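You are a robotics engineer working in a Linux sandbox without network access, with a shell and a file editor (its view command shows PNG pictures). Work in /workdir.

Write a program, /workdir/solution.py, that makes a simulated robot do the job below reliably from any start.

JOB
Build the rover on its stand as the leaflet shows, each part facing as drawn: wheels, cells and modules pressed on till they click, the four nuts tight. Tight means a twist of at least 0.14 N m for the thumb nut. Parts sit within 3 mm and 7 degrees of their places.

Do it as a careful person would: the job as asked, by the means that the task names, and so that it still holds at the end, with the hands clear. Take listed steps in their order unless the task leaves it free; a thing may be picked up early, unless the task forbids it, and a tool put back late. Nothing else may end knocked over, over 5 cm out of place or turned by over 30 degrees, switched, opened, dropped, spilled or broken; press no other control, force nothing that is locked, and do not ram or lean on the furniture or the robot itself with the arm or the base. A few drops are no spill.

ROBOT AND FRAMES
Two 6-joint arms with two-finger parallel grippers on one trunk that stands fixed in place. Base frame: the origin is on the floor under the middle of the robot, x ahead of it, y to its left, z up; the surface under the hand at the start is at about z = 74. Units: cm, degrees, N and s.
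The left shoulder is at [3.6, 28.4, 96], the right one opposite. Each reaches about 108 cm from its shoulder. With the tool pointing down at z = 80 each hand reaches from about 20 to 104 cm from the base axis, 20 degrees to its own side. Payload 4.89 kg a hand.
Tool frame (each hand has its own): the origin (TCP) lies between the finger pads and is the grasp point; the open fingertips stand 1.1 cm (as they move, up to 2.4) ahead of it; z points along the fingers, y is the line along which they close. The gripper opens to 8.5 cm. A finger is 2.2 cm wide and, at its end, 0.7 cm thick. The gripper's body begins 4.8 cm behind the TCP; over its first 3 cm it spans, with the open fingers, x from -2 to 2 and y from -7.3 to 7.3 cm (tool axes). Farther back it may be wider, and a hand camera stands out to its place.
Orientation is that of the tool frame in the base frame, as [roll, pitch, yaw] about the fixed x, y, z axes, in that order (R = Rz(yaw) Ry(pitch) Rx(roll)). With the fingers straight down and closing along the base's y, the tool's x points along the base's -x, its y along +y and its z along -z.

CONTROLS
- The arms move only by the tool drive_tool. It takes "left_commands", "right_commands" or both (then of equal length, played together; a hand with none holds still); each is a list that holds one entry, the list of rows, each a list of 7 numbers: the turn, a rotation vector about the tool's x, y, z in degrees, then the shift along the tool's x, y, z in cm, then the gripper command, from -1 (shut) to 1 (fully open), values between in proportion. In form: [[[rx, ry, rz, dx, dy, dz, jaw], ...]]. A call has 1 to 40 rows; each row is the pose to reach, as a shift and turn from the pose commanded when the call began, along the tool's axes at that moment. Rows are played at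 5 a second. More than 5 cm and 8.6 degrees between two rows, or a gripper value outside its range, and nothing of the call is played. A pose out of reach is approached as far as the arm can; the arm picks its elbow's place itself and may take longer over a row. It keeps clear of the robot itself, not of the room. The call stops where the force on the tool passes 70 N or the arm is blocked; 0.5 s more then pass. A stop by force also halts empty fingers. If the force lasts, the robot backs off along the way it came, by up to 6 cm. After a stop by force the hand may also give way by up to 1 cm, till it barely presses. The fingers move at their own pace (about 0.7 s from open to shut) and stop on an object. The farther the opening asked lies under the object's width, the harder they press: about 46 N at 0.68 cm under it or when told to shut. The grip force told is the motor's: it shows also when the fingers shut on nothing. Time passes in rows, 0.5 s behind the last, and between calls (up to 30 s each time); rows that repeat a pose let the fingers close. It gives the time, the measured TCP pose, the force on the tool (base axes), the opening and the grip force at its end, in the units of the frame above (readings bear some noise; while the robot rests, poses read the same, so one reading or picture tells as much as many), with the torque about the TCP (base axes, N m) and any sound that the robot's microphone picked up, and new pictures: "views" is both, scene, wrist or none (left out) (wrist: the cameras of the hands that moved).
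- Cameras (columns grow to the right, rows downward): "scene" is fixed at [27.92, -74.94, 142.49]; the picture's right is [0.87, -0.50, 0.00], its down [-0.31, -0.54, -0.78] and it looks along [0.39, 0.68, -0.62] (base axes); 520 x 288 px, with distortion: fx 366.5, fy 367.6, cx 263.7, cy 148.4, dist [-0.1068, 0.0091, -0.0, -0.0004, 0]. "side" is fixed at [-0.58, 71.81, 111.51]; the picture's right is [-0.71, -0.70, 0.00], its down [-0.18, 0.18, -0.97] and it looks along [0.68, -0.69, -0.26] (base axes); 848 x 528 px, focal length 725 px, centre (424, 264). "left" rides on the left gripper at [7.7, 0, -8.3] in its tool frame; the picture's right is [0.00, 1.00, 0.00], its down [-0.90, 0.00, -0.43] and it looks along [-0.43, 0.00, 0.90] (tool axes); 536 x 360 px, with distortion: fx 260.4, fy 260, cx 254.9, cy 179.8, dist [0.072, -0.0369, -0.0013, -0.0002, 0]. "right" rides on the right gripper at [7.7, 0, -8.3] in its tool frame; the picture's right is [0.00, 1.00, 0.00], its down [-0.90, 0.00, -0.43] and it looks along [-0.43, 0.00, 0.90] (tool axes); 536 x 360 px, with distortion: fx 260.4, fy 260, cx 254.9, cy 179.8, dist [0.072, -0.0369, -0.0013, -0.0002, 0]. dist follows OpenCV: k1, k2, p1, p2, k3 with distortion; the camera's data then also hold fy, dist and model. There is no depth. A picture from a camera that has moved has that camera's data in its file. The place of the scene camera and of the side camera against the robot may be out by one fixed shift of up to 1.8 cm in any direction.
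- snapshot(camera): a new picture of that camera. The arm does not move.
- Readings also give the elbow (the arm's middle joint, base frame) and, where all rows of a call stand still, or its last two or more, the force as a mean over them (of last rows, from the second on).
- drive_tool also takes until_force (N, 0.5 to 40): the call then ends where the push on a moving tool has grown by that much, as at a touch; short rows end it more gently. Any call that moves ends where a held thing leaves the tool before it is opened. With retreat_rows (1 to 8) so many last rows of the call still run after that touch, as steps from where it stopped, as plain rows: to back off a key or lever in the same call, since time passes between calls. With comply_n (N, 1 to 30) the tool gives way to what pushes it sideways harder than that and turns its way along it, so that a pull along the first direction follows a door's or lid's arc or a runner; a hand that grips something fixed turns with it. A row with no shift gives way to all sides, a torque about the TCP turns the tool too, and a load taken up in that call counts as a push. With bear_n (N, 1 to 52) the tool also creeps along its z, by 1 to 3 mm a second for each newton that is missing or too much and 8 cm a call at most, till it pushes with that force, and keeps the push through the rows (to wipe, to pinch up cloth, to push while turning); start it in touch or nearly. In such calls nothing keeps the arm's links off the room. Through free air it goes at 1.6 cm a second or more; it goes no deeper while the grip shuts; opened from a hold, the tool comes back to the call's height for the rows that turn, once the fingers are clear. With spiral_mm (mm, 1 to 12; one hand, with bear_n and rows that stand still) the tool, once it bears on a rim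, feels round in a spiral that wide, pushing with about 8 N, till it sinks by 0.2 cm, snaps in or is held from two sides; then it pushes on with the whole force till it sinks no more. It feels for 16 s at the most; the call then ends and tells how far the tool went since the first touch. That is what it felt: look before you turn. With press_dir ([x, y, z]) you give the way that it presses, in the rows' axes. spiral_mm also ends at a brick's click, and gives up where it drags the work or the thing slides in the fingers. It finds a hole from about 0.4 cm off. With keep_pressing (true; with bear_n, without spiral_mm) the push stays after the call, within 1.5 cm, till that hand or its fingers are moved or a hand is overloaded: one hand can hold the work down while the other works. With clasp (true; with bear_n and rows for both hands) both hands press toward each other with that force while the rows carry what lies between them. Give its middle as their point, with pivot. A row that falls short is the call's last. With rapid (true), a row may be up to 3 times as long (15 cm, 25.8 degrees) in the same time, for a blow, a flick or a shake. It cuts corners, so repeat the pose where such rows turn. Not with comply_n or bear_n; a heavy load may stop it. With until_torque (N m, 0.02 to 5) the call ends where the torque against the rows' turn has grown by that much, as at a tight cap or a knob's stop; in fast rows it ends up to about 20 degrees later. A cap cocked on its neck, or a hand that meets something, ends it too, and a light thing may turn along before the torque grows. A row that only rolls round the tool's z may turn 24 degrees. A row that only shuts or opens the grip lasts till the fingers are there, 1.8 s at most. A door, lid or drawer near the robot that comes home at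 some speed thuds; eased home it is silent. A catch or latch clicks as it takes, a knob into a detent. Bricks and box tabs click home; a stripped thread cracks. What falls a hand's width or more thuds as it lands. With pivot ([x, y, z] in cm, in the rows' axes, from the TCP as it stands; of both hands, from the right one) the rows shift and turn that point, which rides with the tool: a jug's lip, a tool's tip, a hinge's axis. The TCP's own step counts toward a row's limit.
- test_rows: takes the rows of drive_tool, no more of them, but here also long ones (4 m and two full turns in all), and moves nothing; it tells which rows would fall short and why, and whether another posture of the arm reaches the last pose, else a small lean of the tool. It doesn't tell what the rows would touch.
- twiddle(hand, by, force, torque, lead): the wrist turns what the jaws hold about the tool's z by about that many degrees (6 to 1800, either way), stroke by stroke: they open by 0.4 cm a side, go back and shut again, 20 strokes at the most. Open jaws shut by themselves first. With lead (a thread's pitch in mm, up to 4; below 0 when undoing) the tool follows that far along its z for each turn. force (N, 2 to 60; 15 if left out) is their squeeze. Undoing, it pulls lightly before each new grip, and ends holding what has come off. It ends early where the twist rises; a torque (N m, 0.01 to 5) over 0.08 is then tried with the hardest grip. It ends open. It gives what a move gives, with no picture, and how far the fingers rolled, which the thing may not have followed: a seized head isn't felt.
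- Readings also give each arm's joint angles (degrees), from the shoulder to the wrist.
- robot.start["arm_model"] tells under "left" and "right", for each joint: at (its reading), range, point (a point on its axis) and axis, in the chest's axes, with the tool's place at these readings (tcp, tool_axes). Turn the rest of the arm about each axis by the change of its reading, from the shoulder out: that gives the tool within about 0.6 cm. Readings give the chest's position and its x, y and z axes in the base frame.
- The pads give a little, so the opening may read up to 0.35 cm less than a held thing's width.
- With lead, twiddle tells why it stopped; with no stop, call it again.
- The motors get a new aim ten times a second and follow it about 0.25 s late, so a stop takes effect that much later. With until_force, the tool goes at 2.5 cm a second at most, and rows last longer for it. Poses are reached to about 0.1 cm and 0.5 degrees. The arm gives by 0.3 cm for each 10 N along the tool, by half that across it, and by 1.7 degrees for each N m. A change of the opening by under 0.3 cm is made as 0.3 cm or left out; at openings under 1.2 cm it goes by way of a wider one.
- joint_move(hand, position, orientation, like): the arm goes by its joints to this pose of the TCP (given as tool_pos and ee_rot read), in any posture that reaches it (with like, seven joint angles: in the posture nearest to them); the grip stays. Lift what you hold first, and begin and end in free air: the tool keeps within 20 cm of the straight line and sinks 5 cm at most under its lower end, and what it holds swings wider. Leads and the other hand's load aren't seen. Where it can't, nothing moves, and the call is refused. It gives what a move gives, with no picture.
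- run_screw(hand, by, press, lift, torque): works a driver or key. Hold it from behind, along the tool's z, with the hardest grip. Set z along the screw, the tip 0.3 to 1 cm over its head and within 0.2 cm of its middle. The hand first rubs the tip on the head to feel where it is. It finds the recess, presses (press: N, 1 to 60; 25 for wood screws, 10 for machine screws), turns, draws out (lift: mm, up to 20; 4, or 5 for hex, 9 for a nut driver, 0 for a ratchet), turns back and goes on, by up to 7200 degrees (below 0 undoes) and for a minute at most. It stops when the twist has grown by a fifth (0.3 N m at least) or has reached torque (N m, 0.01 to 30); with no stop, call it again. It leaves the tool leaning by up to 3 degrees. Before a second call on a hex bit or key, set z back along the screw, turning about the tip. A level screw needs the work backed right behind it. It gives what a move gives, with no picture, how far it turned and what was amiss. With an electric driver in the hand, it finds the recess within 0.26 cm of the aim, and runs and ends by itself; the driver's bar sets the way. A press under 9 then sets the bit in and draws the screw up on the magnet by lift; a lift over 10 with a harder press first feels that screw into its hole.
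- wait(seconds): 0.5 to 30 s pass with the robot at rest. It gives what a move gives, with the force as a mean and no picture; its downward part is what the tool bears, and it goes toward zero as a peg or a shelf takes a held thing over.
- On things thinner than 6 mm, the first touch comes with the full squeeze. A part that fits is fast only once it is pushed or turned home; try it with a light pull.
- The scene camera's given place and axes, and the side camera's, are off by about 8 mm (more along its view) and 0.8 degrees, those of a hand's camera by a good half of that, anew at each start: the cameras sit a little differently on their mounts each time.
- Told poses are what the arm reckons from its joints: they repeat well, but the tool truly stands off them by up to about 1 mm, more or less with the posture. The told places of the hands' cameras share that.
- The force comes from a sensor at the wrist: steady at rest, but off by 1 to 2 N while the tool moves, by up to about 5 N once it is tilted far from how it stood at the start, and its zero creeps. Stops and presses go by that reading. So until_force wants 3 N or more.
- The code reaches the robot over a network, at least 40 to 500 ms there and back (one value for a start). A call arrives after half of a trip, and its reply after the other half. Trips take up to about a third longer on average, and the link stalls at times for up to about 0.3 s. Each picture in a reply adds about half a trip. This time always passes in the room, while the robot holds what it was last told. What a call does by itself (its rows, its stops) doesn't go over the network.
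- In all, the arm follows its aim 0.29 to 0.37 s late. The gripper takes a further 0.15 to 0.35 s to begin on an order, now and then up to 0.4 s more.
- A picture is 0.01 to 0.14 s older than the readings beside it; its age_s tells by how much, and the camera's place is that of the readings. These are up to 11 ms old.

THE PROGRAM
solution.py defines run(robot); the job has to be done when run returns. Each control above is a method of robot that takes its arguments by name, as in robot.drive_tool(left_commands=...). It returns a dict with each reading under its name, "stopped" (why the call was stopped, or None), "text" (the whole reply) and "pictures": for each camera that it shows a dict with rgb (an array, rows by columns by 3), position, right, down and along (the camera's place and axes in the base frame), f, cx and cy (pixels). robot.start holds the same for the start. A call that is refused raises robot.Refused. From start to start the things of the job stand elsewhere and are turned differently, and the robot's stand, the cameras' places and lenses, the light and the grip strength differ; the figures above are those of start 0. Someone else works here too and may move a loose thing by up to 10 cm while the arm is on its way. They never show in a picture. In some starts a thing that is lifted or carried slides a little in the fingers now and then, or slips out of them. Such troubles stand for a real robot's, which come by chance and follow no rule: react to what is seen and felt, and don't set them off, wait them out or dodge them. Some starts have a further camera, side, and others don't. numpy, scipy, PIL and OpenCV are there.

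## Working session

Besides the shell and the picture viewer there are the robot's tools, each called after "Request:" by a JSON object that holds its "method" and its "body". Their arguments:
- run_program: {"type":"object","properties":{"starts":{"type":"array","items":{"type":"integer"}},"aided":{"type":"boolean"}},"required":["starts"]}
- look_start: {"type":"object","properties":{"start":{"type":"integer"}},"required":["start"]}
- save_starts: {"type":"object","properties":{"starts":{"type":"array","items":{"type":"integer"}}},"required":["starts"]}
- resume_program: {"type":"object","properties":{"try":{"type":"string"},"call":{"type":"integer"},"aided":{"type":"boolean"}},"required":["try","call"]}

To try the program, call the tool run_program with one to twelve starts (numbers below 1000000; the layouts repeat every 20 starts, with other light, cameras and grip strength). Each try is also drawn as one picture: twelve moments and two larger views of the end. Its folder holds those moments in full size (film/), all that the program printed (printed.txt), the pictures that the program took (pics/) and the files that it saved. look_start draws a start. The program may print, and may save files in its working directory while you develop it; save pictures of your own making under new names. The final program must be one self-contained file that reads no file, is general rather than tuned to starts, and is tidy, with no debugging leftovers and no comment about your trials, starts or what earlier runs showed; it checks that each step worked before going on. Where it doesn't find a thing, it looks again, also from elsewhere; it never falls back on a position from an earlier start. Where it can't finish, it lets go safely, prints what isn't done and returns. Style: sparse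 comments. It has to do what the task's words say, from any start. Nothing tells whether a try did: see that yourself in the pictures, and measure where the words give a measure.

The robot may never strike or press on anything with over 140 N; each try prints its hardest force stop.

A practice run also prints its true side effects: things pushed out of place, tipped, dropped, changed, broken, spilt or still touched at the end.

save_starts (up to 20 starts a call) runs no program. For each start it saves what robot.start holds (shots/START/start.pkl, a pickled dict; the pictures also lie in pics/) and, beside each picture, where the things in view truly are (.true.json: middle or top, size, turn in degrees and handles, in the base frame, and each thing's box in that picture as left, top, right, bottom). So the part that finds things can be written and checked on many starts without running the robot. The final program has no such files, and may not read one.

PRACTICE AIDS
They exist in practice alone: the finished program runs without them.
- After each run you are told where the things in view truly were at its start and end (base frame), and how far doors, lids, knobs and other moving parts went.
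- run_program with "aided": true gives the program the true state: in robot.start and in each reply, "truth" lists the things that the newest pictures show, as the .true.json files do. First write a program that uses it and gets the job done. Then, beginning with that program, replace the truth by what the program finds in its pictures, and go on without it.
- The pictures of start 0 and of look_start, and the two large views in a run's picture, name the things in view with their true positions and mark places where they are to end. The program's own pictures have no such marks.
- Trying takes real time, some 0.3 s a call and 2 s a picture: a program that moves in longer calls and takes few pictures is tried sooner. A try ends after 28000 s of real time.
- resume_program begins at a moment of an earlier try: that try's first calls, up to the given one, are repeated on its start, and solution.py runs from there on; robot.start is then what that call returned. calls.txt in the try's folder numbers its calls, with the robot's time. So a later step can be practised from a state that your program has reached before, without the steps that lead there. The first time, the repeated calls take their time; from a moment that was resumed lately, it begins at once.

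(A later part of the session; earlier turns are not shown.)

```bash
cd /workdir; cat src/h_plan.py src/i_moves.py
```

```text
# ---------------------------------------------------------------- planning

TRAYS_SKIN = TRAYS.skin(0.4)
TRAYS_SKIN = TRAYS_SKIN[TRAYS_SKIN[:, 2] > 0.1]
HAND_SKIN = HAND_BODY.skin(2.5)
PLAY = 0.45
HOVER = 1.0
REGRIP = 1.5


def near_box(points, low, high):
    for k in (2, 0, 1):
        points = points[(points[:, k] > low[k]) & (points[:, k] < high[k])]
    return points


@functools.cache
def fingers(opening, closed):
    shape = finger_shape(opening, closed)
    return shape, shape.points(np.arange(len(shape)).repeat(8), np.tile(list(itertools.product((-1, 1), repeat=3)), (len(shape), 1)))


class Room:
    """Points on everything that the hands keep clear of."""

    def __init__(self, bench, without=()):
        parts = [part for part in bench.built + bench.loose if part not in without]
        self.leaflet, self.wall = bench.leaflet, bench.rim[1][0]
        self.points = np.vstack([apply(bench.stand, TRAYS_SKIN), bench.leaflet_skin, *(part.skin for part in parts)])

    def tree(self):
        return cKDTree(self.points)

    def clearance(self, tool, opening, closed=None):
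        """How much room the fingers have; the hand's body has to have half a centimetre more."""
        shape, corners = fingers(round(opening, 2), closed)
        local = apply(inverse(tool), self.points)
        body = apply(tool, HAND_SKIN)
        gaps = [apply(tool, corners)[:, 2].min() - TABLE, body[:, 2].min() - TABLE - 0.5, self.wall - body[:, 0].max(), 2.0]
        for solid, points, extra in ((shape, near_box(local, (-3.5, -9.5, -8), (3.5, 9.5, 4.2)), 0),
                                     (HAND_BODY, near_box(local, (-8.5, -10, -33), (13, 10, -2.3)), 0.5)):
            if len(points):
                gaps.append(solid.distance(points).min() - extra)
        return min(gaps)

    def admits(self, hand, tool):
        """Whether the arm reaches the pose, or each of many, with its links clear."""
        slack, roll, links = hand.posture(tool)
        leaflet = self.leaflet.distance(links.reshape(-1, 3)).reshape(links.shape[:-1])
        clear = (links[..., 2] > TABLE + 11) & (links[..., 0] < self.wall - 4) & (leaflet > 7)
        return (slack > 0) & (np.abs(roll) < 162) & clear.all(0)

    def room_for(self, points):
        return min(self.tree.query(points, distance_upper_bound=5)[0].min(), 5)


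@functools.cache
def grasps(kind):
    """Tool poses in the part's frame, with the width gripped and a cost for how little the pads cover."""
    found = []
    for axis, width, middle, half in kind.grips:
        face = np.array(middle) + np.array(list(itertools.product(spaced(7, 1), repeat=3))) * half
        across = Z if axis is not Z else X
        for sign, degrees in itertools.product((1, -1), range(0, 360, 15)):
            ahead = apply(spin(axis, degrees), -across)
            turn = np.c_[np.cross(sign * axis, ahead), sign * axis, ahead]
            extent = np.abs(ahead) @ half
            for depth, aside in itertools.product(np.arange(extent + 0.3, min(0.1, 0.7 - extent), -0.2 - extent / 10), kind.asides):
                tool = frame(turn, middle + turn @ (aside, 0, depth - fingertip(width)))
                x, _, z = apply(inverse(tool), face).T
                cover = np.mean((np.abs(x) < 1.15) & (z < fingertip(width) - 0.15))
                own = apply(inverse(tool), kind.skin)
                if cover > 0.3 and fingers(width + 0.2, None)[0].distance(own).min() > 0 and own[:, 2].min() > -4.2:
                    found.append((tool, width, 2 * (1 - cover) ** 2 + 0.3 * abs(aside) + 0.1 * abs(depth - extent)))
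    return [np.array(column) for column in zip(*found)]


def way_out(tool):
    """Upward, but along the pads."""
    return unit(Z - tool[2, 1] * tool[:3, 1])


class Stop:
    """A place where a part lies or is to lie, with a cost for each hand, turn of the part and grasp.

    A cost is a lower bound until the grasp's clearance has been checked.
    """

    def __init__(self, place, room, hands):
        self.place, self.kind, self.room, self.hands = place, place.kind, room, hands
        poses, self.widths, _ = grasps(self.kind)
        self.tools = place.pose @ np.array(self.kind.same)[:, None] @ poses
        tilt = np.degrees(np.arccos(np.clip(-self.tools[..., 2, 2], -1, 1)))
        sideways = np.degrees(np.arcsin(np.abs(self.tools[..., 2, 1]).clip(0, 1)))
        usable = (tilt < place.most_tilt) & (sideways < 33)
        for width in np.unique(self.widths):
            chosen = usable & (self.widths == width)
            corners = np.vstack([fingers(round(width + PLAY, 2), width)[1], HAND_SKIN[::3]])
            usable[chosen] = (self.tools[chosen][:, 2, :3] @ corners.T).min(1) + self.tools[chosen][:, 2, 3] > TABLE + 0.08
        tools, leaning = self.tools[usable], (tilt / 100 + (tilt / 60) ** 2 + sideways / 25)[usable]
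        self.costs = np.full((len(hands), *usable.shape), np.inf)
        for costs, hand in zip(self.costs, hands):
            slack, roll, _ = hand.posture(tools)
            reached = room.admits(hand, tools) & hand.reaches(shift(0, 0, 9) @ tools)
            costs[usable] = np.where(reached, leaning + (roll / 200) ** 2 + np.maximum(0, 1 - slack / 6), np.inf)
        self.bounds, self.checked = self.costs.min(1), np.zeros(usable.shape, bool)

    def gap(self, tool, width, room):
        """The least clearance on the way in and out, beyond what is needed."""
        ways = [way_out(tool) * rise for rise in (0, 1.5, 4)] + [self.place.out * (self.place.depth + HOVER)] * (self.place.depth > 0)
        least = 2.0
        for way in ways:
            if least > 0:
                least = min(least, room.clearance(shift(way) @ tool, width + PLAY, width) - self.place.least_gap)
        return least

    def check(self, hand, grasp):
        """The tool's pose for the grasp if its cost stands; else None, with the cost brought up to date."""
        same = self.costs[hand, :, grasp].argmin()
        if self.checked[same, grasp]:
            return self.tools[same, grasp]
        gap = self.gap(self.tools[same, grasp], self.widths[grasp], self.room)
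        self.costs[:, same, grasp] += 4 * max(0, 0.27 - gap) if gap > 0 else np.inf
        self.checked[same, grasp] = True
        self.bounds[:, grasp] = self.costs[:, :, grasp].min(1)
        if self.checked.sum() > 1200:
            self.costs[:, ~self.checked] = np.inf
            self.bounds = self.costs.min(1)
        return None


class Hop:
    """One carry of a part: from stop to stop, with the hand, the tool's poses at both ends and the width gripped."""

    def __init__(self, cost=np.inf, source=None, target=None, hand=None, start=None, end=None, width=None):
        self.cost, self.source, self.target, self.hand, self.start, self.end, self.width = cost, source, target, hand, start, end, width


def best_hop(source, target):
    while True:
        bounds = grasps(source.kind)[2] + source.bounds + target.bounds
        hand, grasp = np.unravel_index(bounds.argmin(), bounds.shape)
        if bounds[hand, grasp] == np.inf:
            return Hop()
        end = target.check(hand, grasp)
        start = None if end is None else source.check(hand, grasp)
        if start is not None:
            return Hop(bounds[hand, grasp], source, target, source.hands[hand], start, end, source.widths[grasp])


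def best_chain(stops, ends):
    """The first hop of the cheapest chain from the first stop to one of the ends (indices)."""
    own, fees = np.tile(grasps(stops[0].kind)[2], 2), np.array([REGRIP + stop.place.cost for stop in stops])
    bounds, costs = np.array([stop.bounds.ravel() for stop in stops]), np.zeros((len(stops), len(stops)))
    chain, best, least = range(len(stops)), Hop(), np.inf
    for _ in range(150 if len(ends) else 0):
        bounds[chain] = [stops[i].bounds.ravel() for i in chain]
        for i in chain:
            costs[i] = costs[:, i] = (own + bounds[i] + bounds).min(1)
        totals, before = dijkstra(costs + fees, indices=0, return_predecessors=True)
        chain = [ends[totals[ends].argmin()]]
        if totals[chain[0]] >= least - 0.3:
            break
        while chain[0]:
            chain.insert(0, before[chain[0]])
        hops = [best_hop(stops[a], stops[b]) for a, b in zip(chain, chain[1:])]
        total = sum(hop.cost for hop in hops) + fees[chain[1:]].sum()
        if total < least:
            best, least = hops[0], total
    return best


def free_spots(bench, part, room):
    """A few open places on the table, each with a cost."""
    grid = apply(bench.stand, list(itertools.product(np.arange(-17, 15, 1.5), np.arange(-44, 45, 1.5), [0])))
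    wheels = [step.seat(bench).skin for step in ORDER if step.kind.name == 'wheel']
    space = cKDTree(np.vstack([room.points, *wheels])[::3, :2]).query(grid[:, :2])[0]
    space = np.minimum(space, np.minimum(grid[:, :2] - bench.rim[0], bench.rim[1] - grid[:, :2]).min(1)) - part.kind.radius
    costs = np.where(space > 1.2, 0.15 * np.maximum(0, 6 - space) + 0.01 * np.linalg.norm(grid - part.middle, axis=1), np.inf)
    spots = []
    while len(spots) < 4 and costs.min() < np.inf:
        spots.append((grid[costs.argmin()], costs.min()))
        costs[np.linalg.norm(grid - spots[-1][0], axis=1) < 18] = np.inf
    return spots


def layovers(bench, part, room, hands):
    """Stops where the part can be set down for a new grip: on the table, or in its slot of the holder."""
    kind, places = part.kind, []
    for (spot, cost), rest, yaw in itertools.product(free_spots(bench, part, room), kind.steady, range(0, 360, 45)):
        pose = spin(Z, yaw) @ rest
        if not any(gap(place.pose, shift(spot))[0] < 8 and kind.turn_between(pose, place.pose) < 10 for place in places):
            pose = bench.ground.settle(kind, moved(pose, spot - apply(pose, kind.middle))[None])[0]
            places.append(Place(kind, pose, cost=cost))
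    for (rank, spot), yaw in itertools.product(enumerate(SLOTS.get(kind.name, [])), (0, 180)):
        slot = Place(kind, bench.stand @ placed(*spot, HOLDER_TOP, spin(Z, yaw)), PLUG, cost=0.3 + 0.5 * rank)
        if not slot.blockers(bench, part):
            places.append(slot)
    return [Stop(place, room, hands) for place in places if gap(place.pose, part.pose)[0] > 1 or kind.turn_between(place.pose, part.pose) > 30]


def route(bench, part, seat, hands, without=()):
    """The first hop of the best way for the part to its seat, or out of the way if there is no seat."""
    room = Room(bench, [part, *without])
    source = Stop(Place(part.kind, part.pose), room, hands)
    if seat is None:
        stops = [source] + layovers(bench, part, room, hands)
        return best_chain(stops, [i for i, stop in enumerate(stops) if gap(stop.place.pose, part.pose)[0] > 6])
    target = Stop(seat, room, hands)
    hop = best_hop(source, target)
    if hop.cost < 3.6 or best_hop(source, source).cost + best_hop(target, target).cost == np.inf:
        return hop
    return best_chain([source, target] + layovers(bench, part, room, hands), [1])


def hemmed_in(bench, hands):
    """The loose parts that the fingers could hardly get at once the rover has grown beside them."""
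    for part in bench.loose:
        if not part.stays_free and np.linalg.norm((part.middle - bench.stand[:3, 3])[:2]) < 21:
            stop = Stop(Place(part.kind, part.pose), Room(bench.outlook(part.kind)), hands)
            if best_hop(stop, stop).cost > 3.5:
                yield part
        part.stays_free = True


def plan(bench, parts, seat, hands, patience=2):
    """The next hop toward getting one of the parts into the seat; it may be one that clears the way."""
    blockers = [other for other in seat.blockers(bench) if other not in parts[:1] or len(parts) > 1] if seat else []
    if any(other in parts for other in blockers):
        parts = [next(other for other in blockers if other in parts)]
        blockers.remove(parts[0])
    for part in parts if not blockers else ():
        hop = route(bench, part, seat, hands)
        if hop.cost < np.inf:
            return part, hop
    for part in parts if not blockers else ():
        hop = route(bench, part, seat, hands, bench.loose)
        for other in bench.loose if hop.cost < np.inf else ():
            alone = Room(bench, [rest for rest in bench.loose if rest is not other])
            if other is not part and min(hop.source.gap(hop.start, hop.width, alone), hop.target.gap(hop.end, hop.width, alone)) <= 0:
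                blockers.append(other)
    return plan(bench, blockers, None, hands, patience - 1) if blockers and patience else (None, Hop())


# ---------------------------------------------------------------- looking and moving about

PLATE = CHASSIS[(CHASSIS.material == MATERIALS.index('red')) & (CHASSIS.centre[:, 2] < FLOOR)]


def spot_chassis(view):
    """The stand's rough pose from the largest red patch, or None."""
    red = (LIKELIHOOD[:, MATERIALS.index('red')] > np.maximum(LIKELIHOOD_BEST - 0.1, 0))[colour_bins(view)]
    count, labels, stats, _ = cv2.connectedComponentsWithStats(cv2.morphologyEx(red.astype(np.uint8), cv2.MORPH_CLOSE, np.ones((7, 7))))
    if count < 2 or stats[1:, 4].max() < 1500:
        return None
    rays, eye = view.rays(np.argwhere(labels == 1 + stats[1:, 4].argmax())[:, ::-1]), view.pose[:3, 3]
    spots = (eye + rays * (TABLE + FLOOR - eye[2]) / rays[:, 2:])[:, :2]
    middle, sides, turn = cv2.minAreaRect(spots.astype(np.float32))
    if not (10.5 < min(sides) < 15 and 17 < max(sides) < 23):
        return None
    return shift(*middle, TABLE) @ spin(Z, (turn + (0 if sides[0] > sides[1] else 90) + 90) % 180 - 90)


class Worker:
    """The two hands at the bench: looks, travels and parks."""

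    def __init__(self, robot):
        self.hands = [Hand(robot, name) for name in HANDS]
        self.bench = None

    def settle_in(self):
        """Finds the stand, corrects the cameras' mounts on it and maps the table."""
        for hand in self.hands:
            hand.go(hand.park, jaw=WIDE)
        stand = None
        for hand, x, y in ((self.hands[0], 50, 8), (self.hands[0], 45, 24), (self.hands[1], 50, -8), (self.hands[1], 45, -24)):
            if stand is None:
                self.park_other(hand)
                hand.go(moved(DOWN, (x, y, 108)))
                stand = spot_chassis(hand.look())
        if stand is None:
            raise Setback('the chassis is not in sight')
        views, belief = [], stiffness((0.1, 0.1, 5), (2, 2, 0.1))
        for hand in self.hands:
            self.park_other(hand)
            own = []
            for distance, heading, tilt in ((27, 0, 18), (26, 40, 25), (27, -40, 12), (26, -50, 35), (24, -90, 30)):
                pose = camera_aimed(apply(stand, (0, 0, 3)), distance, hand.side * heading, tilt)
                if hand.reaches(pose):
                    hand.go(pose)
                    own.append(hand.look())
            for x, y in ((-11, 16), (-11, 40)):
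                pose = camera_aimed(apply(stand, (x, hand.side * y, 0)), 33, 0, 15)
                if hand.reaches(pose):
                    hand.go(pose)
                    own.append(hand.look())
            rough = fit(PLATE, stand, own[:-2], [], belief, ROUGH, True)[0]
            hand.stand, support = fit(Shape.union([CHASSIS, TRAYS]), rough, own, [], belief, FINE, True, stand)
            if support < 0.3:
                raise Setback('the chassis does not look as in the leaflet')
            stand, views = hand.stand, views + own
        self.bench = Bench(twisted(stand, twist_between(stand, self.hands[0].stand) / 2), views)
        self.bench.update(views + self.sweep(((13, 18), (13, 42)), 0))

    def sweep(self, places, heading):
        """Pictures of the table at these places to both sides of the stand."""
        views = []
        for hand in sorted(self.hands, key=lambda hand: gap(hand.aim, hand.park)[0], reverse=True):
            room = Room(self.bench)
            for x, y in places:
                poses = (camera_aimed(apply(self.bench.stand, (x, hand.side * y, 0)), 33, hand.side * heading, tilt) for tilt in (15, 25, 35))
                pose = next((pose for pose in poses if room.admits(hand, pose) and room.clearance(pose, WIDE) > 1.5), None)
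                if pose is not None:
                    self.travel(hand, pose, jaw=WIDE)
                    views.append(hand.look())
        return views

    def park_other(self, hand):
        for other in self.hands:
            if other is not hand and gap(other.aim, other.park)[0] > 1:
                if self.bench is None:
                    other.go(moved(other.aim, (*other.aim[:2, 3], other.park[2, 3])), other.park)
                else:
                    other.follow(self.path(other, other.park))

    def path(self, hand, end, opening=WIDE, load=None):
        """Poses that lead to the end by way of a height at which all is clear; load: points held, in the tool's frame."""
        room, start = Room(self.bench), hand.aim
        load = np.zeros((0, 3)) if load is None else load[::len(load) // 150 + 1]
        lowest = np.vstack([fingers(round(opening, 2), None)[1], HAND_SKIN, load])

        def clear(tool):
            return (apply(tool, lowest)[:, 2].min() > TABLE + 6.5 and room.clearance(tool, opening) > 1
                    and (not len(load) or room.room_for(apply(tool, load)) > 1) and room.admits(hand, tool))

        for pull, height in itertools.product((0, 8, 16), np.maximum(start[2, 3], end[2, 3]) + np.array([0, 2.5, 5, 8, 12, 17, 23])):
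            over = [moved(pose, (*pose[:2, 3], height)) for pose in (start, end)]
            vias = [over[0], *([shift(-pull, 0, 0) @ pose for pose in over] if pull else []), over[1]]
            across = [pose for a, b in zip(vias, vias[1:]) for pose in hand.line(a, b)]
            if all(clear(pose) for pose in across):
                return hand.line(start, over[0]) * int(height > start[2, 3] + 0.1) + across + hand.line(over[1], end)
        raise Setback('there is no clear way')

    def travel(self, hand, end, jaw=None, load=None):
        self.park_other(hand)
        for _ in range(2):
            hand.follow(self.path(hand, end, max(hand.opening, jaw or 0), load), jaw=jaw)
            if gap(hand.pose, end)[0] < 0.8:
                return
        raise Setback(f'the {hand.name} hand falls short')

    def viewpoints(self, hand, part, heading):
        """Tool poses for close pictures of a part from two sides, the last about at the heading."""
        room, scenery, target = Room(self.bench), Shape.union(self.bench.scenery(part)), part.middle + 0.4 * Z
        probes = part.skin[::len(part.kind.skin) // 30]

        def viewpoint(turn, least_share):
            for distance, tilt in itertools.product((17.5, 20, 23, 27), (25, 15, 35)):
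                pose = camera_aimed(target, distance + max(0, part.kind.radius - 5), heading + turn, tilt)
                eye = apply(pose, CAMERA[:3, 3])
                if room.admits(hand, pose) and pose[2, 3] > TABLE + 8.2 and room.clearance(pose, WIDE) > 1.2:
                    depth = part.shape.cast(eye, unit(probes - eye))[0]
                    if np.mean(scenery.cast(eye, unit(probes - eye))[0] > np.minimum(depth, np.linalg.norm(probes - eye, axis=1))) >= least_share:
                        return pose
            return None

        chosen = []
        for least_share, turn in itertools.product((0.75, 0.4, 0), (0, 80, -80, 40, -40, 120, -120, 160, -160)):
            if len(chosen) < 2 and all(abs(wrap(turn - other)) > (65 if least_share else 30) for other, _ in chosen):
                pose = viewpoint(turn, least_share)
                if pose is not None:
                    chosen.append((turn, pose))
        if not chosen:
            raise Setback(f'the {part.kind.name} is out of sight')
        return [pose for _, pose in sorted(chosen, key=lambda option: -abs(option[0]))]

    def close_look(self, hand, part, heading):
        views = []
        for pose in self.viewpoints(hand, part, heading):
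            self.travel(hand, pose, jaw=WIDE)
            views.append(hand.look())
        return views
```

```bash
cd /workdir; cat src/j_build.py; cat dev/rec.py dev/build.sh dev/lg.sh dev/sv.py dev/px.py
```

```text
# ---------------------------------------------------------------- building

TWIST = 0.2
THREAD = 0.58
OFFSETS = 0.14 * np.array([(0, 0), (1, 0), (-1, 0), (0, 1), (0, -1), (2, 0), (-2, 0), (1, 1), (-1, -1), (1, -1), (-1, 1)])
SWEEPS = ((((0, 8), (-12, 14), (-12, 38), (10, 38), (10, 18)), 0), (((0, 0), (-10, 25), (8, 25), (0, 45)), 60))


class Hold:
    """A part in a hand; its pose is in the tool's frame."""

    def __init__(self, bench, hand, part, width):
        self.bench, self.hand, self.kind, self.width = bench, hand, part.kind, width
        self.origin, self.grasp = Place(part.kind, part.pose), hand.pose
        axis, _, middle, _ = min(self.kind.grips, key=lambda grip: abs(grip[1] - width))
        held = inverse(hand.pose) @ part.pose
        same = max(self.kind.same, key=lambda same: abs((held @ same)[1, :3] @ axis))
        closing = (held @ same)[:3, :3] @ axis
        squared = swing(closing, Y * np.sign(closing[1])) @ moved(held, (0, 0, 0))
        squared = moved(squared, apply(held @ same, middle) * (1, 0, 1) - apply(squared @ same, middle))
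        view = hand.look()
        self.first, self.support = self.measure(view, squared)
        self.pose = self.start = self.measure(view, squared, (0.3, 1, 0.3), (0.05, 0.02, 0.03), 0.015)[0]

    def measure(self, view, pose, degrees=(0.3, 4, 0.3), cm=(0.2, 0.02, 0.2), sizing=0.0):
        belief = stiffness(degrees, cm, view.tool[:3, :3])
        found, support = fit(self.kind.shape, view.tool @ pose, [view], self.bench.scenery(), belief, ROUGH[2:] + FINE, sizing=sizing)
        return inverse(view.tool) @ found, support

    def review(self, view):
        """Follows the part if it has slid in the fingers."""
        found, support = self.measure(view, self.first)
        before, after = (apply(pose, self.kind.middle) for pose in (self.first, found))
        aside = np.linalg.norm(np.cross(after - before, unit(before - CAMERA[:3, 3])))
        log('review', dtw(self.first, found), 'aside %.3f' % aside, round(support, 2), round(self.support, 2))
        if aside > 0.06 or gap(self.first, found)[1] > 3:
            self.pose = found @ inverse(self.first) @ self.start

    @property
    def skin(self):
        return apply(self.pose, self.kind.skin)


class Builder(Worker):
    def __init__(self, robot):
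        super().__init__(robot)
        self.hold, self.done, self.doubted = None, [], []

    def build(self):
        self.settle_in()
        for stage in STAGES:
            self.complete(stage)

    def complete(self, stage):
        """Puts in the parts of one stage of the leaflet, with new grips and new tries as needed."""
        setbacks = 0
        for _ in range(90):
            steps = [step for step in stage if step not in self.done]
            if not steps:
                return
            try:
                self.advance(steps)
            except Setback as setback:
                print(f'{stage[0].kind.name}: {setback}')
                log('SETBACK', setback)
                self.let_go()
                setbacks += 1
                if setbacks > 6 + 2 * len(stage):
                    break
        raise Setback(f'the {stage[0].kind.name} could not be put in')

    def advance(self, steps):
        """One look or one carry toward doing one of the steps."""
        bench = self.bench
        for other in hemmed_in(bench, self.hands):
            part, hop = plan(bench, [other], None, self.hands)
            log('hemmed in', other.kind.name, show(other.pose), part)
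            if part:
                self.carry(part, hop)
                return
        step, parts = self.choose(steps)
        seat = step.seat(bench)
        part, hop = plan(bench, parts, seat, self.hands)
        if part is None:
            bench.loose.remove(parts[0])
            raise Setback('no grip is free')
        if self.carry(part, hop) and hop.target.place is seat:
            self.confirm(hop.hand, step)

    def choose(self, steps):
        """The handiest step, and the loose parts that would do for it, the handiest first."""
        bench, kind = self.bench, steps[0].kind
        for places, heading in SWEEPS:
            if not any(part.kind is kind for part in bench.loose):
                bench.update(self.sweep(places, heading))
        parts = [part for part in bench.loose if part.kind is kind]
        if not parts:
            raise Setback('none is in sight')
        if len(steps) == 1:
            return steps[0], parts
        sources = [Stop(Place(kind, part.pose), Room(bench, [part]), self.hands) for part in parts]
        targets = [Stop(step.seat(bench), Room(bench, parts), self.hands) for step in steps]
        efforts = np.array([[min(best_hop(source, target).cost, 9) + 0.005 * gap(part.pose, target.place.pose)[0] - 0.5 * bool(part.seen_by)
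                             for part, source in zip(parts, sources)] for target in targets])
        best = efforts.min(1).argmin()
        return steps[best], [parts[i] for i in efforts[best].argsort()]

    def carry(self, part, hop):
        """Takes the part along the hop, if that hand has had a close look at it; else it looks, and returns False."""
        place = hop.target.place
        log('plan', part.kind.name, show(part.pose), hop.hand.name, round(hop.cost, 2), show(hop.start), '->', show(hop.end), 'seat' if place.host else 'layover')
        if part.seen_by is not hop.hand:
            self.inspect(hop.hand, part, lean_and_heading(hop.start)[1])
            return False
        self.pick(part, hop)
        if not (place.host and np.all(np.less(place.misfit(part.pose), (place.depth + 0.1, 12)))):
            hop.hand.go(shift(3 * way_out(hop.start)) @ hop.hand.aim, step=0.75)
            self.bring(place, hop.end)
        self.put(place, hop.end)
        return True

    def inspect(self, hand, part, heading):
        """Decides anew from close pictures how the part lies."""
        bench = self.bench
        views = self.close_look(hand, part, heading)
        bench.loose.remove(part)
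        known = list(bench.loose)
        bench.update(views, [part])
        for found in bench.loose:
            if found not in known and found.kind is part.kind and np.linalg.norm(found.middle - part.middle) < 2.5:
                q = bench.level(found, views)
                found.pose, found.seen_by, found.views = found.kind.squared(found.pose), hand, views
                log('inspected', found.kind.name, dtw(part.pose, found.pose), show(found.pose), round(q, 2), np.round(found.rate, 2))
                return
        raise Setback(f'the {part.kind.name} is not where it was')

    def pick(self, part, hop):
        bench, hand, up = self.bench, hop.hand, way_out(hop.start)
        play = next((play for play in (1.4, 1.0, 0.7) if hop.source.room.clearance(hop.start, hop.width + play, hop.width) > 0.15), PLAY)
        self.travel(hand, shift(4.5 * up) @ hop.start, jaw=hop.width + play)
        view, planned, part.seen_by = hand.look(), part.pose, None
        if not bench.shows(part, [view]):
            bench.update([view])
            raise Setback(f'the {part.kind.name} is not where it was')
        bench.level(part, part.views + [view])
        log('regrasp fit', dtw(planned, part.pose))
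        grasp = part.pose @ inverse(planned) @ hop.start
        if hand.go(shift(2.5 * up) @ grasp, grasp, step=0.5, until_force=5) and gap(hand.pose, grasp)[0] > 0.5:
            raise Setback('the fingers met something')
        log('at grasp', dtw(grasp, hand.pose))
        if abs(hand.grip(0) - hop.width + 0.1) > 0.35:
            raise Setback('the grip missed')
        bench.loose.remove(part)
        self.hold = Hold(bench, hand, part, hop.width)
        log('hold', show(self.hold.pose), 'pre', dtw(inverse(hand.pose) @ part.pose, self.hold.pose), 'free', dtw(self.hold.pose, self.hold.first), round(self.hold.support, 2))

    def bring(self, place, planned):
        """Takes what is held to just outside the place."""
        hold = self.hold
        end = place.nearest(planned @ hold.pose) @ inverse(hold.pose)
        self.travel(hold.hand, shift(place.out * (place.depth + HOVER)) @ end, load=hold.skin)

    def put(self, place, planned):
        """Sets what is held in the place, trying a little aside if it won't go in, and lets go."""
        hold, hand = self.hold, self.hold.hand
        goal = place.nearest(planned @ hold.pose)
        across = unit(np.cross(place.out, goal[:3, 3] - apply(planned, CAMERA[:3, 3])))
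        for offset in OFFSETS @ (np.cross(across, place.out), across):
            view, hand.tare = hand.look(), hand.read('force')
            hold.review(view)
            if place.host:
                move = self.bench.realign(place.host, [view], [hold.kind.shape.at(view.tool @ hold.pose)])
                goal, planned = move @ goal, move @ planned
            end = shift(offset) @ goal @ inverse(hold.pose)
            if self.enter(hand, place, end):
                break
            log('MISS', offset)
            hand.go(shift(place.out * (place.depth + HOVER)) @ end, step=0.4)
        else:
            raise Setback('it does not go in')
        if place.fastening == 'thread':
            self.screw(hand, shift(offset) @ planned)
        else:
            hand.ease(place.out)
        if not place.host:
            self.bench.loose.append(Part(hold.kind, hand.pose @ hold.pose))
        self.hold = None
        hand.grip(hold.width + (1.4 if place.fastening == 'thread' else PLAY))
        hand.go(shift(4.5 * way_out(hand.aim)) @ hand.aim, step=0.75)

    @staticmethod
    def enter(hand, place, end):
        """One try to push the part home, or a nut onto its thread; returns whether it got there."""
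        out, clicks, hand.clicked = place.out, place.fastening == 'click', False

        def short():
            log('    left %.2f F %.1f' % ((hand.pose - end)[:3, 3] @ out, hand.force @ out), dtw(end, hand.pose), hand.clicked)
            return (hand.pose - end)[:3, 3] @ out

        if short() > place.depth + 0.4:
            hand.go(shift(out * (place.depth + 0.3)) @ end, step=0.3)
            hand.push(shift(out * max(place.depth - 0.3, -0.1)) @ end)
            if not place.depth:
                return True
            if short() > 0.2 and hand.force @ out > 4 and not (clicks and place.kind.name in SLOTS):
                return False
        if place.fastening == 'thread':
            hand.push(shift(out * min(short(), THREAD - 0.15)) @ end)
            return True
        if place.depth > 1:
            hand.push(shift(out * 0.4) @ end, step=0.25, until_force=8)
        for _ in range(12):
            left, force = short(), hand.force @ out
            if hand.clicked if clicks else left < 0.12:
                return True
            if force > (50 if clicks and left < 0.95 else 12):
                break
            hand.push(shift(-out * (min(left, 0.7) + 0.1 if force < 4 and left > 0 else 0.5 if clicks else 0.25)) @ hand.aim)
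        return short() < 0.2

    def screw(self, hand, end):
        """Runs the nut down till it is tight."""
        level = moved(end, (*end[:2, 3], hand.pose[2, 3]))
        if np.any(np.greater(gap(hand.pose, level), (0.12, 2))) or hand.pose[2, 3] > end[2, 3] + THREAD + 0.15:
            hand.grip(self.hold.width + 0.8)
            hand.go(shift(0, 0, THREAD) @ end, step=0.3)
        self.hold = None
        for _ in range(3):
            stopped = hand.call('twiddle', hand=hand.name, by=1500, force=20, torque=TWIST, lead=1.0)
            hand.forget_aim()
            hand.jaw = hand.opening
            log('twiddle', dtw(end, hand.pose))
            if stopped and 'torque asked' in stopped:
                return
        raise Setback('it does not get tight')

    def confirm(self, hand, step):
        """Checks in close pictures that the part sits in its place."""
        bench, seat = self.bench, step.seat(self.bench)
        part = Part(seat.kind, seat.pose)
        bench.built.append(part)
        try:
            views = self.close_look(hand, part, lean_and_heading(hand.aim)[1])
        finally:
            bench.built.remove(part)
        bench.realign(bench.built[0], views, [part.shape])
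        seat = step.seat(bench)
        part.pose, support = fit(part.kind.shape, seat.pose, views, bench.scenery(), stiffness(5, 0.3), ROUGH[1:] + FINE, sizing=0.01)
        log('CHECK', seat.kind.name, dtw(seat.pose, part.pose), np.round(seat.misfit(part.pose), 2), round(support, 2), bench.shows(part, views))
        if np.any(np.greater(seat.misfit(part.pose), (0.27, 6))) and step not in self.doubted:
            self.doubted.append(step)
            part.seen_by, part.views, part.stays_free = hand, views, True
            bench.loose.append(part)
            raise Setback('it does not sit right')
        part.pose = seat.pose
        if any(later.host is part.kind for later in ORDER):
            part.pose = fit(part.kind.shape, seat.pose, views, bench.scenery(), stiffness((0.1, 0.1, 1), (0.1, 0.1, 0.03)), sizing=0.005)[0]
        bench.built.append(part)
        bench.ground = bench.survey_ground()
        self.done.append(step)

    def let_go(self):
        """Puts back what is still held, and takes the hands out of the work."""
        hold = self.hold
        if hold and hold.hand.opening > hold.width / 2:
            with contextlib.suppress(Setback):
                self.bring(hold.origin, hold.grasp)
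                self.put(hold.origin, hold.grasp)
        if self.hold and hold.hand.opening > hold.width / 2:
            with contextlib.suppress(Setback):
                hold.hand.go(moved(hold.hand.aim, (*hold.hand.aim[:2, 3], TABLE)), step=0.4, until_force=4)
        self.hold = None
        for hand in self.hands:
            with contextlib.suppress(Setback):
                if hand.jaw == 0:
                    hand.grip(hand.opening + 1)
                if hand.pose[2, 3] < TABLE + 13:
                    hand.go(shift(4.5 * way_out(hand.aim)) @ hand.aim, step=0.75)

    def withdraw(self):
        self.let_go()
        for hand in self.hands if self.bench else ():
            with contextlib.suppress(Setback):
                hand.follow(self.path(hand, hand.park))


def run(robot):
    builder = Builder(robot)
    try:
        builder.build()
        print('The rover is built.')
    except Setback as setback:
        print(f'Stopped: {setback}. Not in place:', ', '.join(step.kind.name for step in ORDER if step not in builder.done))
    finally:
        builder.withdraw()


# ---- development recorder
import pickle as _pickle, time as _time, copyreg as _copyreg, io as _io, traceback as _tb
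np.set_printoptions(precision=3, suppress=True, linewidth=190)
_N = {'views': 0, 'calls': 0, 't0': _time.time()}
_LOG = open('log.txt', 'w', buffering=1)
def log(*a):
    print('[%d %.0fs]' % (_N['calls'], _time.time() - _N['t0']), *a, file=_LOG)
def show(p): return '%s %s' % (p[:3, 3].round(3), Rotation.from_matrix(p[:3, :3]).as_euler('xyz', degrees=True).round(2))
def dtw(a, b):
    t = twist_between(a, b); return 'd%s r%s' % (t[3:].round(3), np.degrees(t[:3]).round(2))
def _look(self):
    r = self.robot.snapshot(camera=self.name); picture = r['pictures'][self.name]; _N['calls'] += 1
    d = dict(picture); d['reading'] = {k: v for k, v in self.reply.items() if k not in ('pictures', 'arm_model')}; d['hand'] = self.name; d['mount'] = self.mount.copy()
    v = View(picture, self.mount, self.pose, self.opening); v.name = 'v%03d' % _N['views']; _N['views'] += 1
    _pickle.dump(d, open(v.name + '.pkl', 'wb')); log('look', self.name, v.name, np.round(np.array(r.get(self.name + '_tool_pos', [0, 0, 0])) - self.read('tool_pos'), 2), 'age', picture.get('age_s'))
    return v
Hand.look = _look
_call0 = Hand.call
def _call(self, control, **arguments):
    stopped = _call0(self, control, **arguments); r = self.reply; _N['calls'] += 1
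    rows = arguments.get(self.name + '_commands'); opts = {k: v for k, v in arguments.items() if not k.endswith('_commands')}
    extra = [l for l in r['text'].split('\n') if not any(l.startswith(p) for p in ('left_', 'right_', 't:', 'chest', 'left joints', 'right joints'))]
    log('  ', self.name[0], control, len(rows[0]) if rows else '', opts or '', 't%.0f' % r['t'], self.read('tool_pos'), 'F', self.read('force').round(1), 'T', self.read('wrist_torque').round(2), 'w', self.opening, 'g', self.read('grip_force'), ('| ' if extra else '') + ' | '.join(extra)[:400])
    return stopped
Hand.call = _call
class _P(_pickle.Pickler):
    def persistent_id(self, o):
        if isinstance(o, Kind): return 'kind:' + o.name
        if isinstance(o, Step): return 'step:%d' % ORDER.index(o)
        if o is _N.get('robot'): return 'robot'
        if isinstance(o, type) and globals().get(o.__name__) is o and o.__module__ == __name__: return 'class:' + o.__name__
class _U(_pickle.Unpickler):
    def persistent_load(self, i):
        return _N['robot'] if i == 'robot' else KINDS[i[5:]] if i.startswith('kind:') else ORDER[int(i[5:])] if i.startswith('step:') else globals()[i[6:]]
def save(state, tag=''):
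    _P(open('state%04d.pk' % _N['calls'], 'wb')).dump((state, _N['calls'], _N['views'])); log('SAVED', _N['calls'], tag)
def load(path):
    state, _N['calls'], _N['views'] = _U(open(path, 'rb')).load(); return state

def _checkpoint(w, tag):
    keep = [(p, p.seen_by, p.views) for p in w.bench.loose + w.bench.built]
    replies = [h.reply for h in w.hands]
    for p, _, _ in keep: p.seen_by, p.views = None, []
    for h in w.hands: h.reply = {k: v for k, v in h.reply.items() if k != 'pictures'}
    save(w, tag)
    for p, a, b in keep: p.seen_by, p.views = a, b
    for h, r in zip(w.hands, replies): h.reply = r
_advance0 = Builder.advance
def _advance(self, steps):
    if _N.get('done') != len(self.done) or _N.get('setback'):
        _N['done'], _N['setback'] = len(self.done), False
        _checkpoint(self, '==== %d %s' % (len(self.done), steps[0].kind.name))
        if not self.done: log('FOUND', ' '.join(p.kind.name for p in self.bench.loose), 'missing', [k.name for k in KINDS.values() if self.bench.wanted(k)])
    try: _advance0(self, steps)
    except Setback: _N['setback'] = True; raise
Builder.advance = _advance
_run0 = run
def run(robot):
    _N['robot'] = robot
    try: _run0(robot)
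    except BaseException: log(_tb.format_exc()); raise
    finally:
        import resource; log('END cpu %.0f rss %.0f' % (_time.process_time(), resource.getrusage(resource.RUSAGE_SELF).ru_maxrss / 1e3))
#!/bin/bash
# usage: build.sh [extra dev files...]
cd /workdir; cat src/[a-z]_*.py "$@" > solution.py; python3 -c "import ast;ast.parse(open('solution.py').read())"
#!/bin/bash
# lg.sh RUN [from] [to] [extra exclude regex]: compact log between two call numbers; A=1 shows the drive calls too
cd /workdir/runs; f=$(ls -d $1* | head -1)
X='drive_tool [0-9]+ +(\{.until_force.: [0-9]*\} )?t[^|]*$| look |SAVED'; [ -n "$A" ] && X='^$'
awk -v a=${2:-0} -v b=${3:-99999} '{n=substr($1,2)+0; if ($1 !~ /^\[/ || (n>=a && n<=b)) print}' $f/log.txt | sed 's/; the commanded pose now lies[^|]*got//; s/stopped in row \([0-9]*\) ([a-z]* hand): the force on the tool changed by as much as was asked/FORCESTOP\1/; s/  */ /g; s/\[ /[/g; s/ \]/]/g; s/ [0-9]*s\]/]/' | grep -vE "$X" | grep -vE "${4:-^$}" | cut -c1-${W:-220}
"""sv.py run v1 v2 ... [-r radius] [-c cx cy]: show views upright"""
from off import *
import argparse
a=argparse.ArgumentParser(); a.add_argument('run'); a.add_argument('v',nargs='+',type=int); a.add_argument('-r',type=float,default=130); a.add_argument('-c',type=float,nargs=2,default=(255,225)); a.add_argument('-s',type=int,default=400); a.add_argument('-n',type=int,default=4); n=a.parse_args()
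d=glob.glob(f'/workdir/runs/{n.run}*')[0]; ims=[]
for i in n.v:
    v=loadview(f'{d}/v{i:03d}.pkl'); s=n.s/2/n.r; M=np.array([[-s,0,n.s/2+s*n.c[0]],[0,-s,n.s/2+s*n.c[1]]]); im=cv2.warpAffine(bgr(v),M,(n.s,n.s),flags=cv2.INTER_CUBIC); cv2.putText(im,v.name,(4,14),0,.5,(0,255,255),1); ims.append(im)
mont(ims,'/workdir/pics/m.png',n.n,1)
def resume(robot, path):
    _N['robot']=robot; old=load(path); w=Builder.__new__(Builder); w.__dict__.update(old.__dict__); b=w.bench
    for h in w.hands: h.reply=robot.start
    if not b.built or b.built[0].kind.name!='chassis': b.built.insert(0,Part(KINDS['chassis'],b.stand))
    for p in b.loose+b.built: p.seen_by=None; p.views=[]
    return w
def goon(w,steps=None):
    for i in steps or range(len(w.bench.built)-1,len(ORDER)):
        log('==== SEAT',i,ORDER[i].kind.name); w.fill(ORDER[i])
        for p in w.bench.loose+w.bench.built: p.seen_by=None; p.views=[]
        save(w,ORDER[i].kind.name)
```

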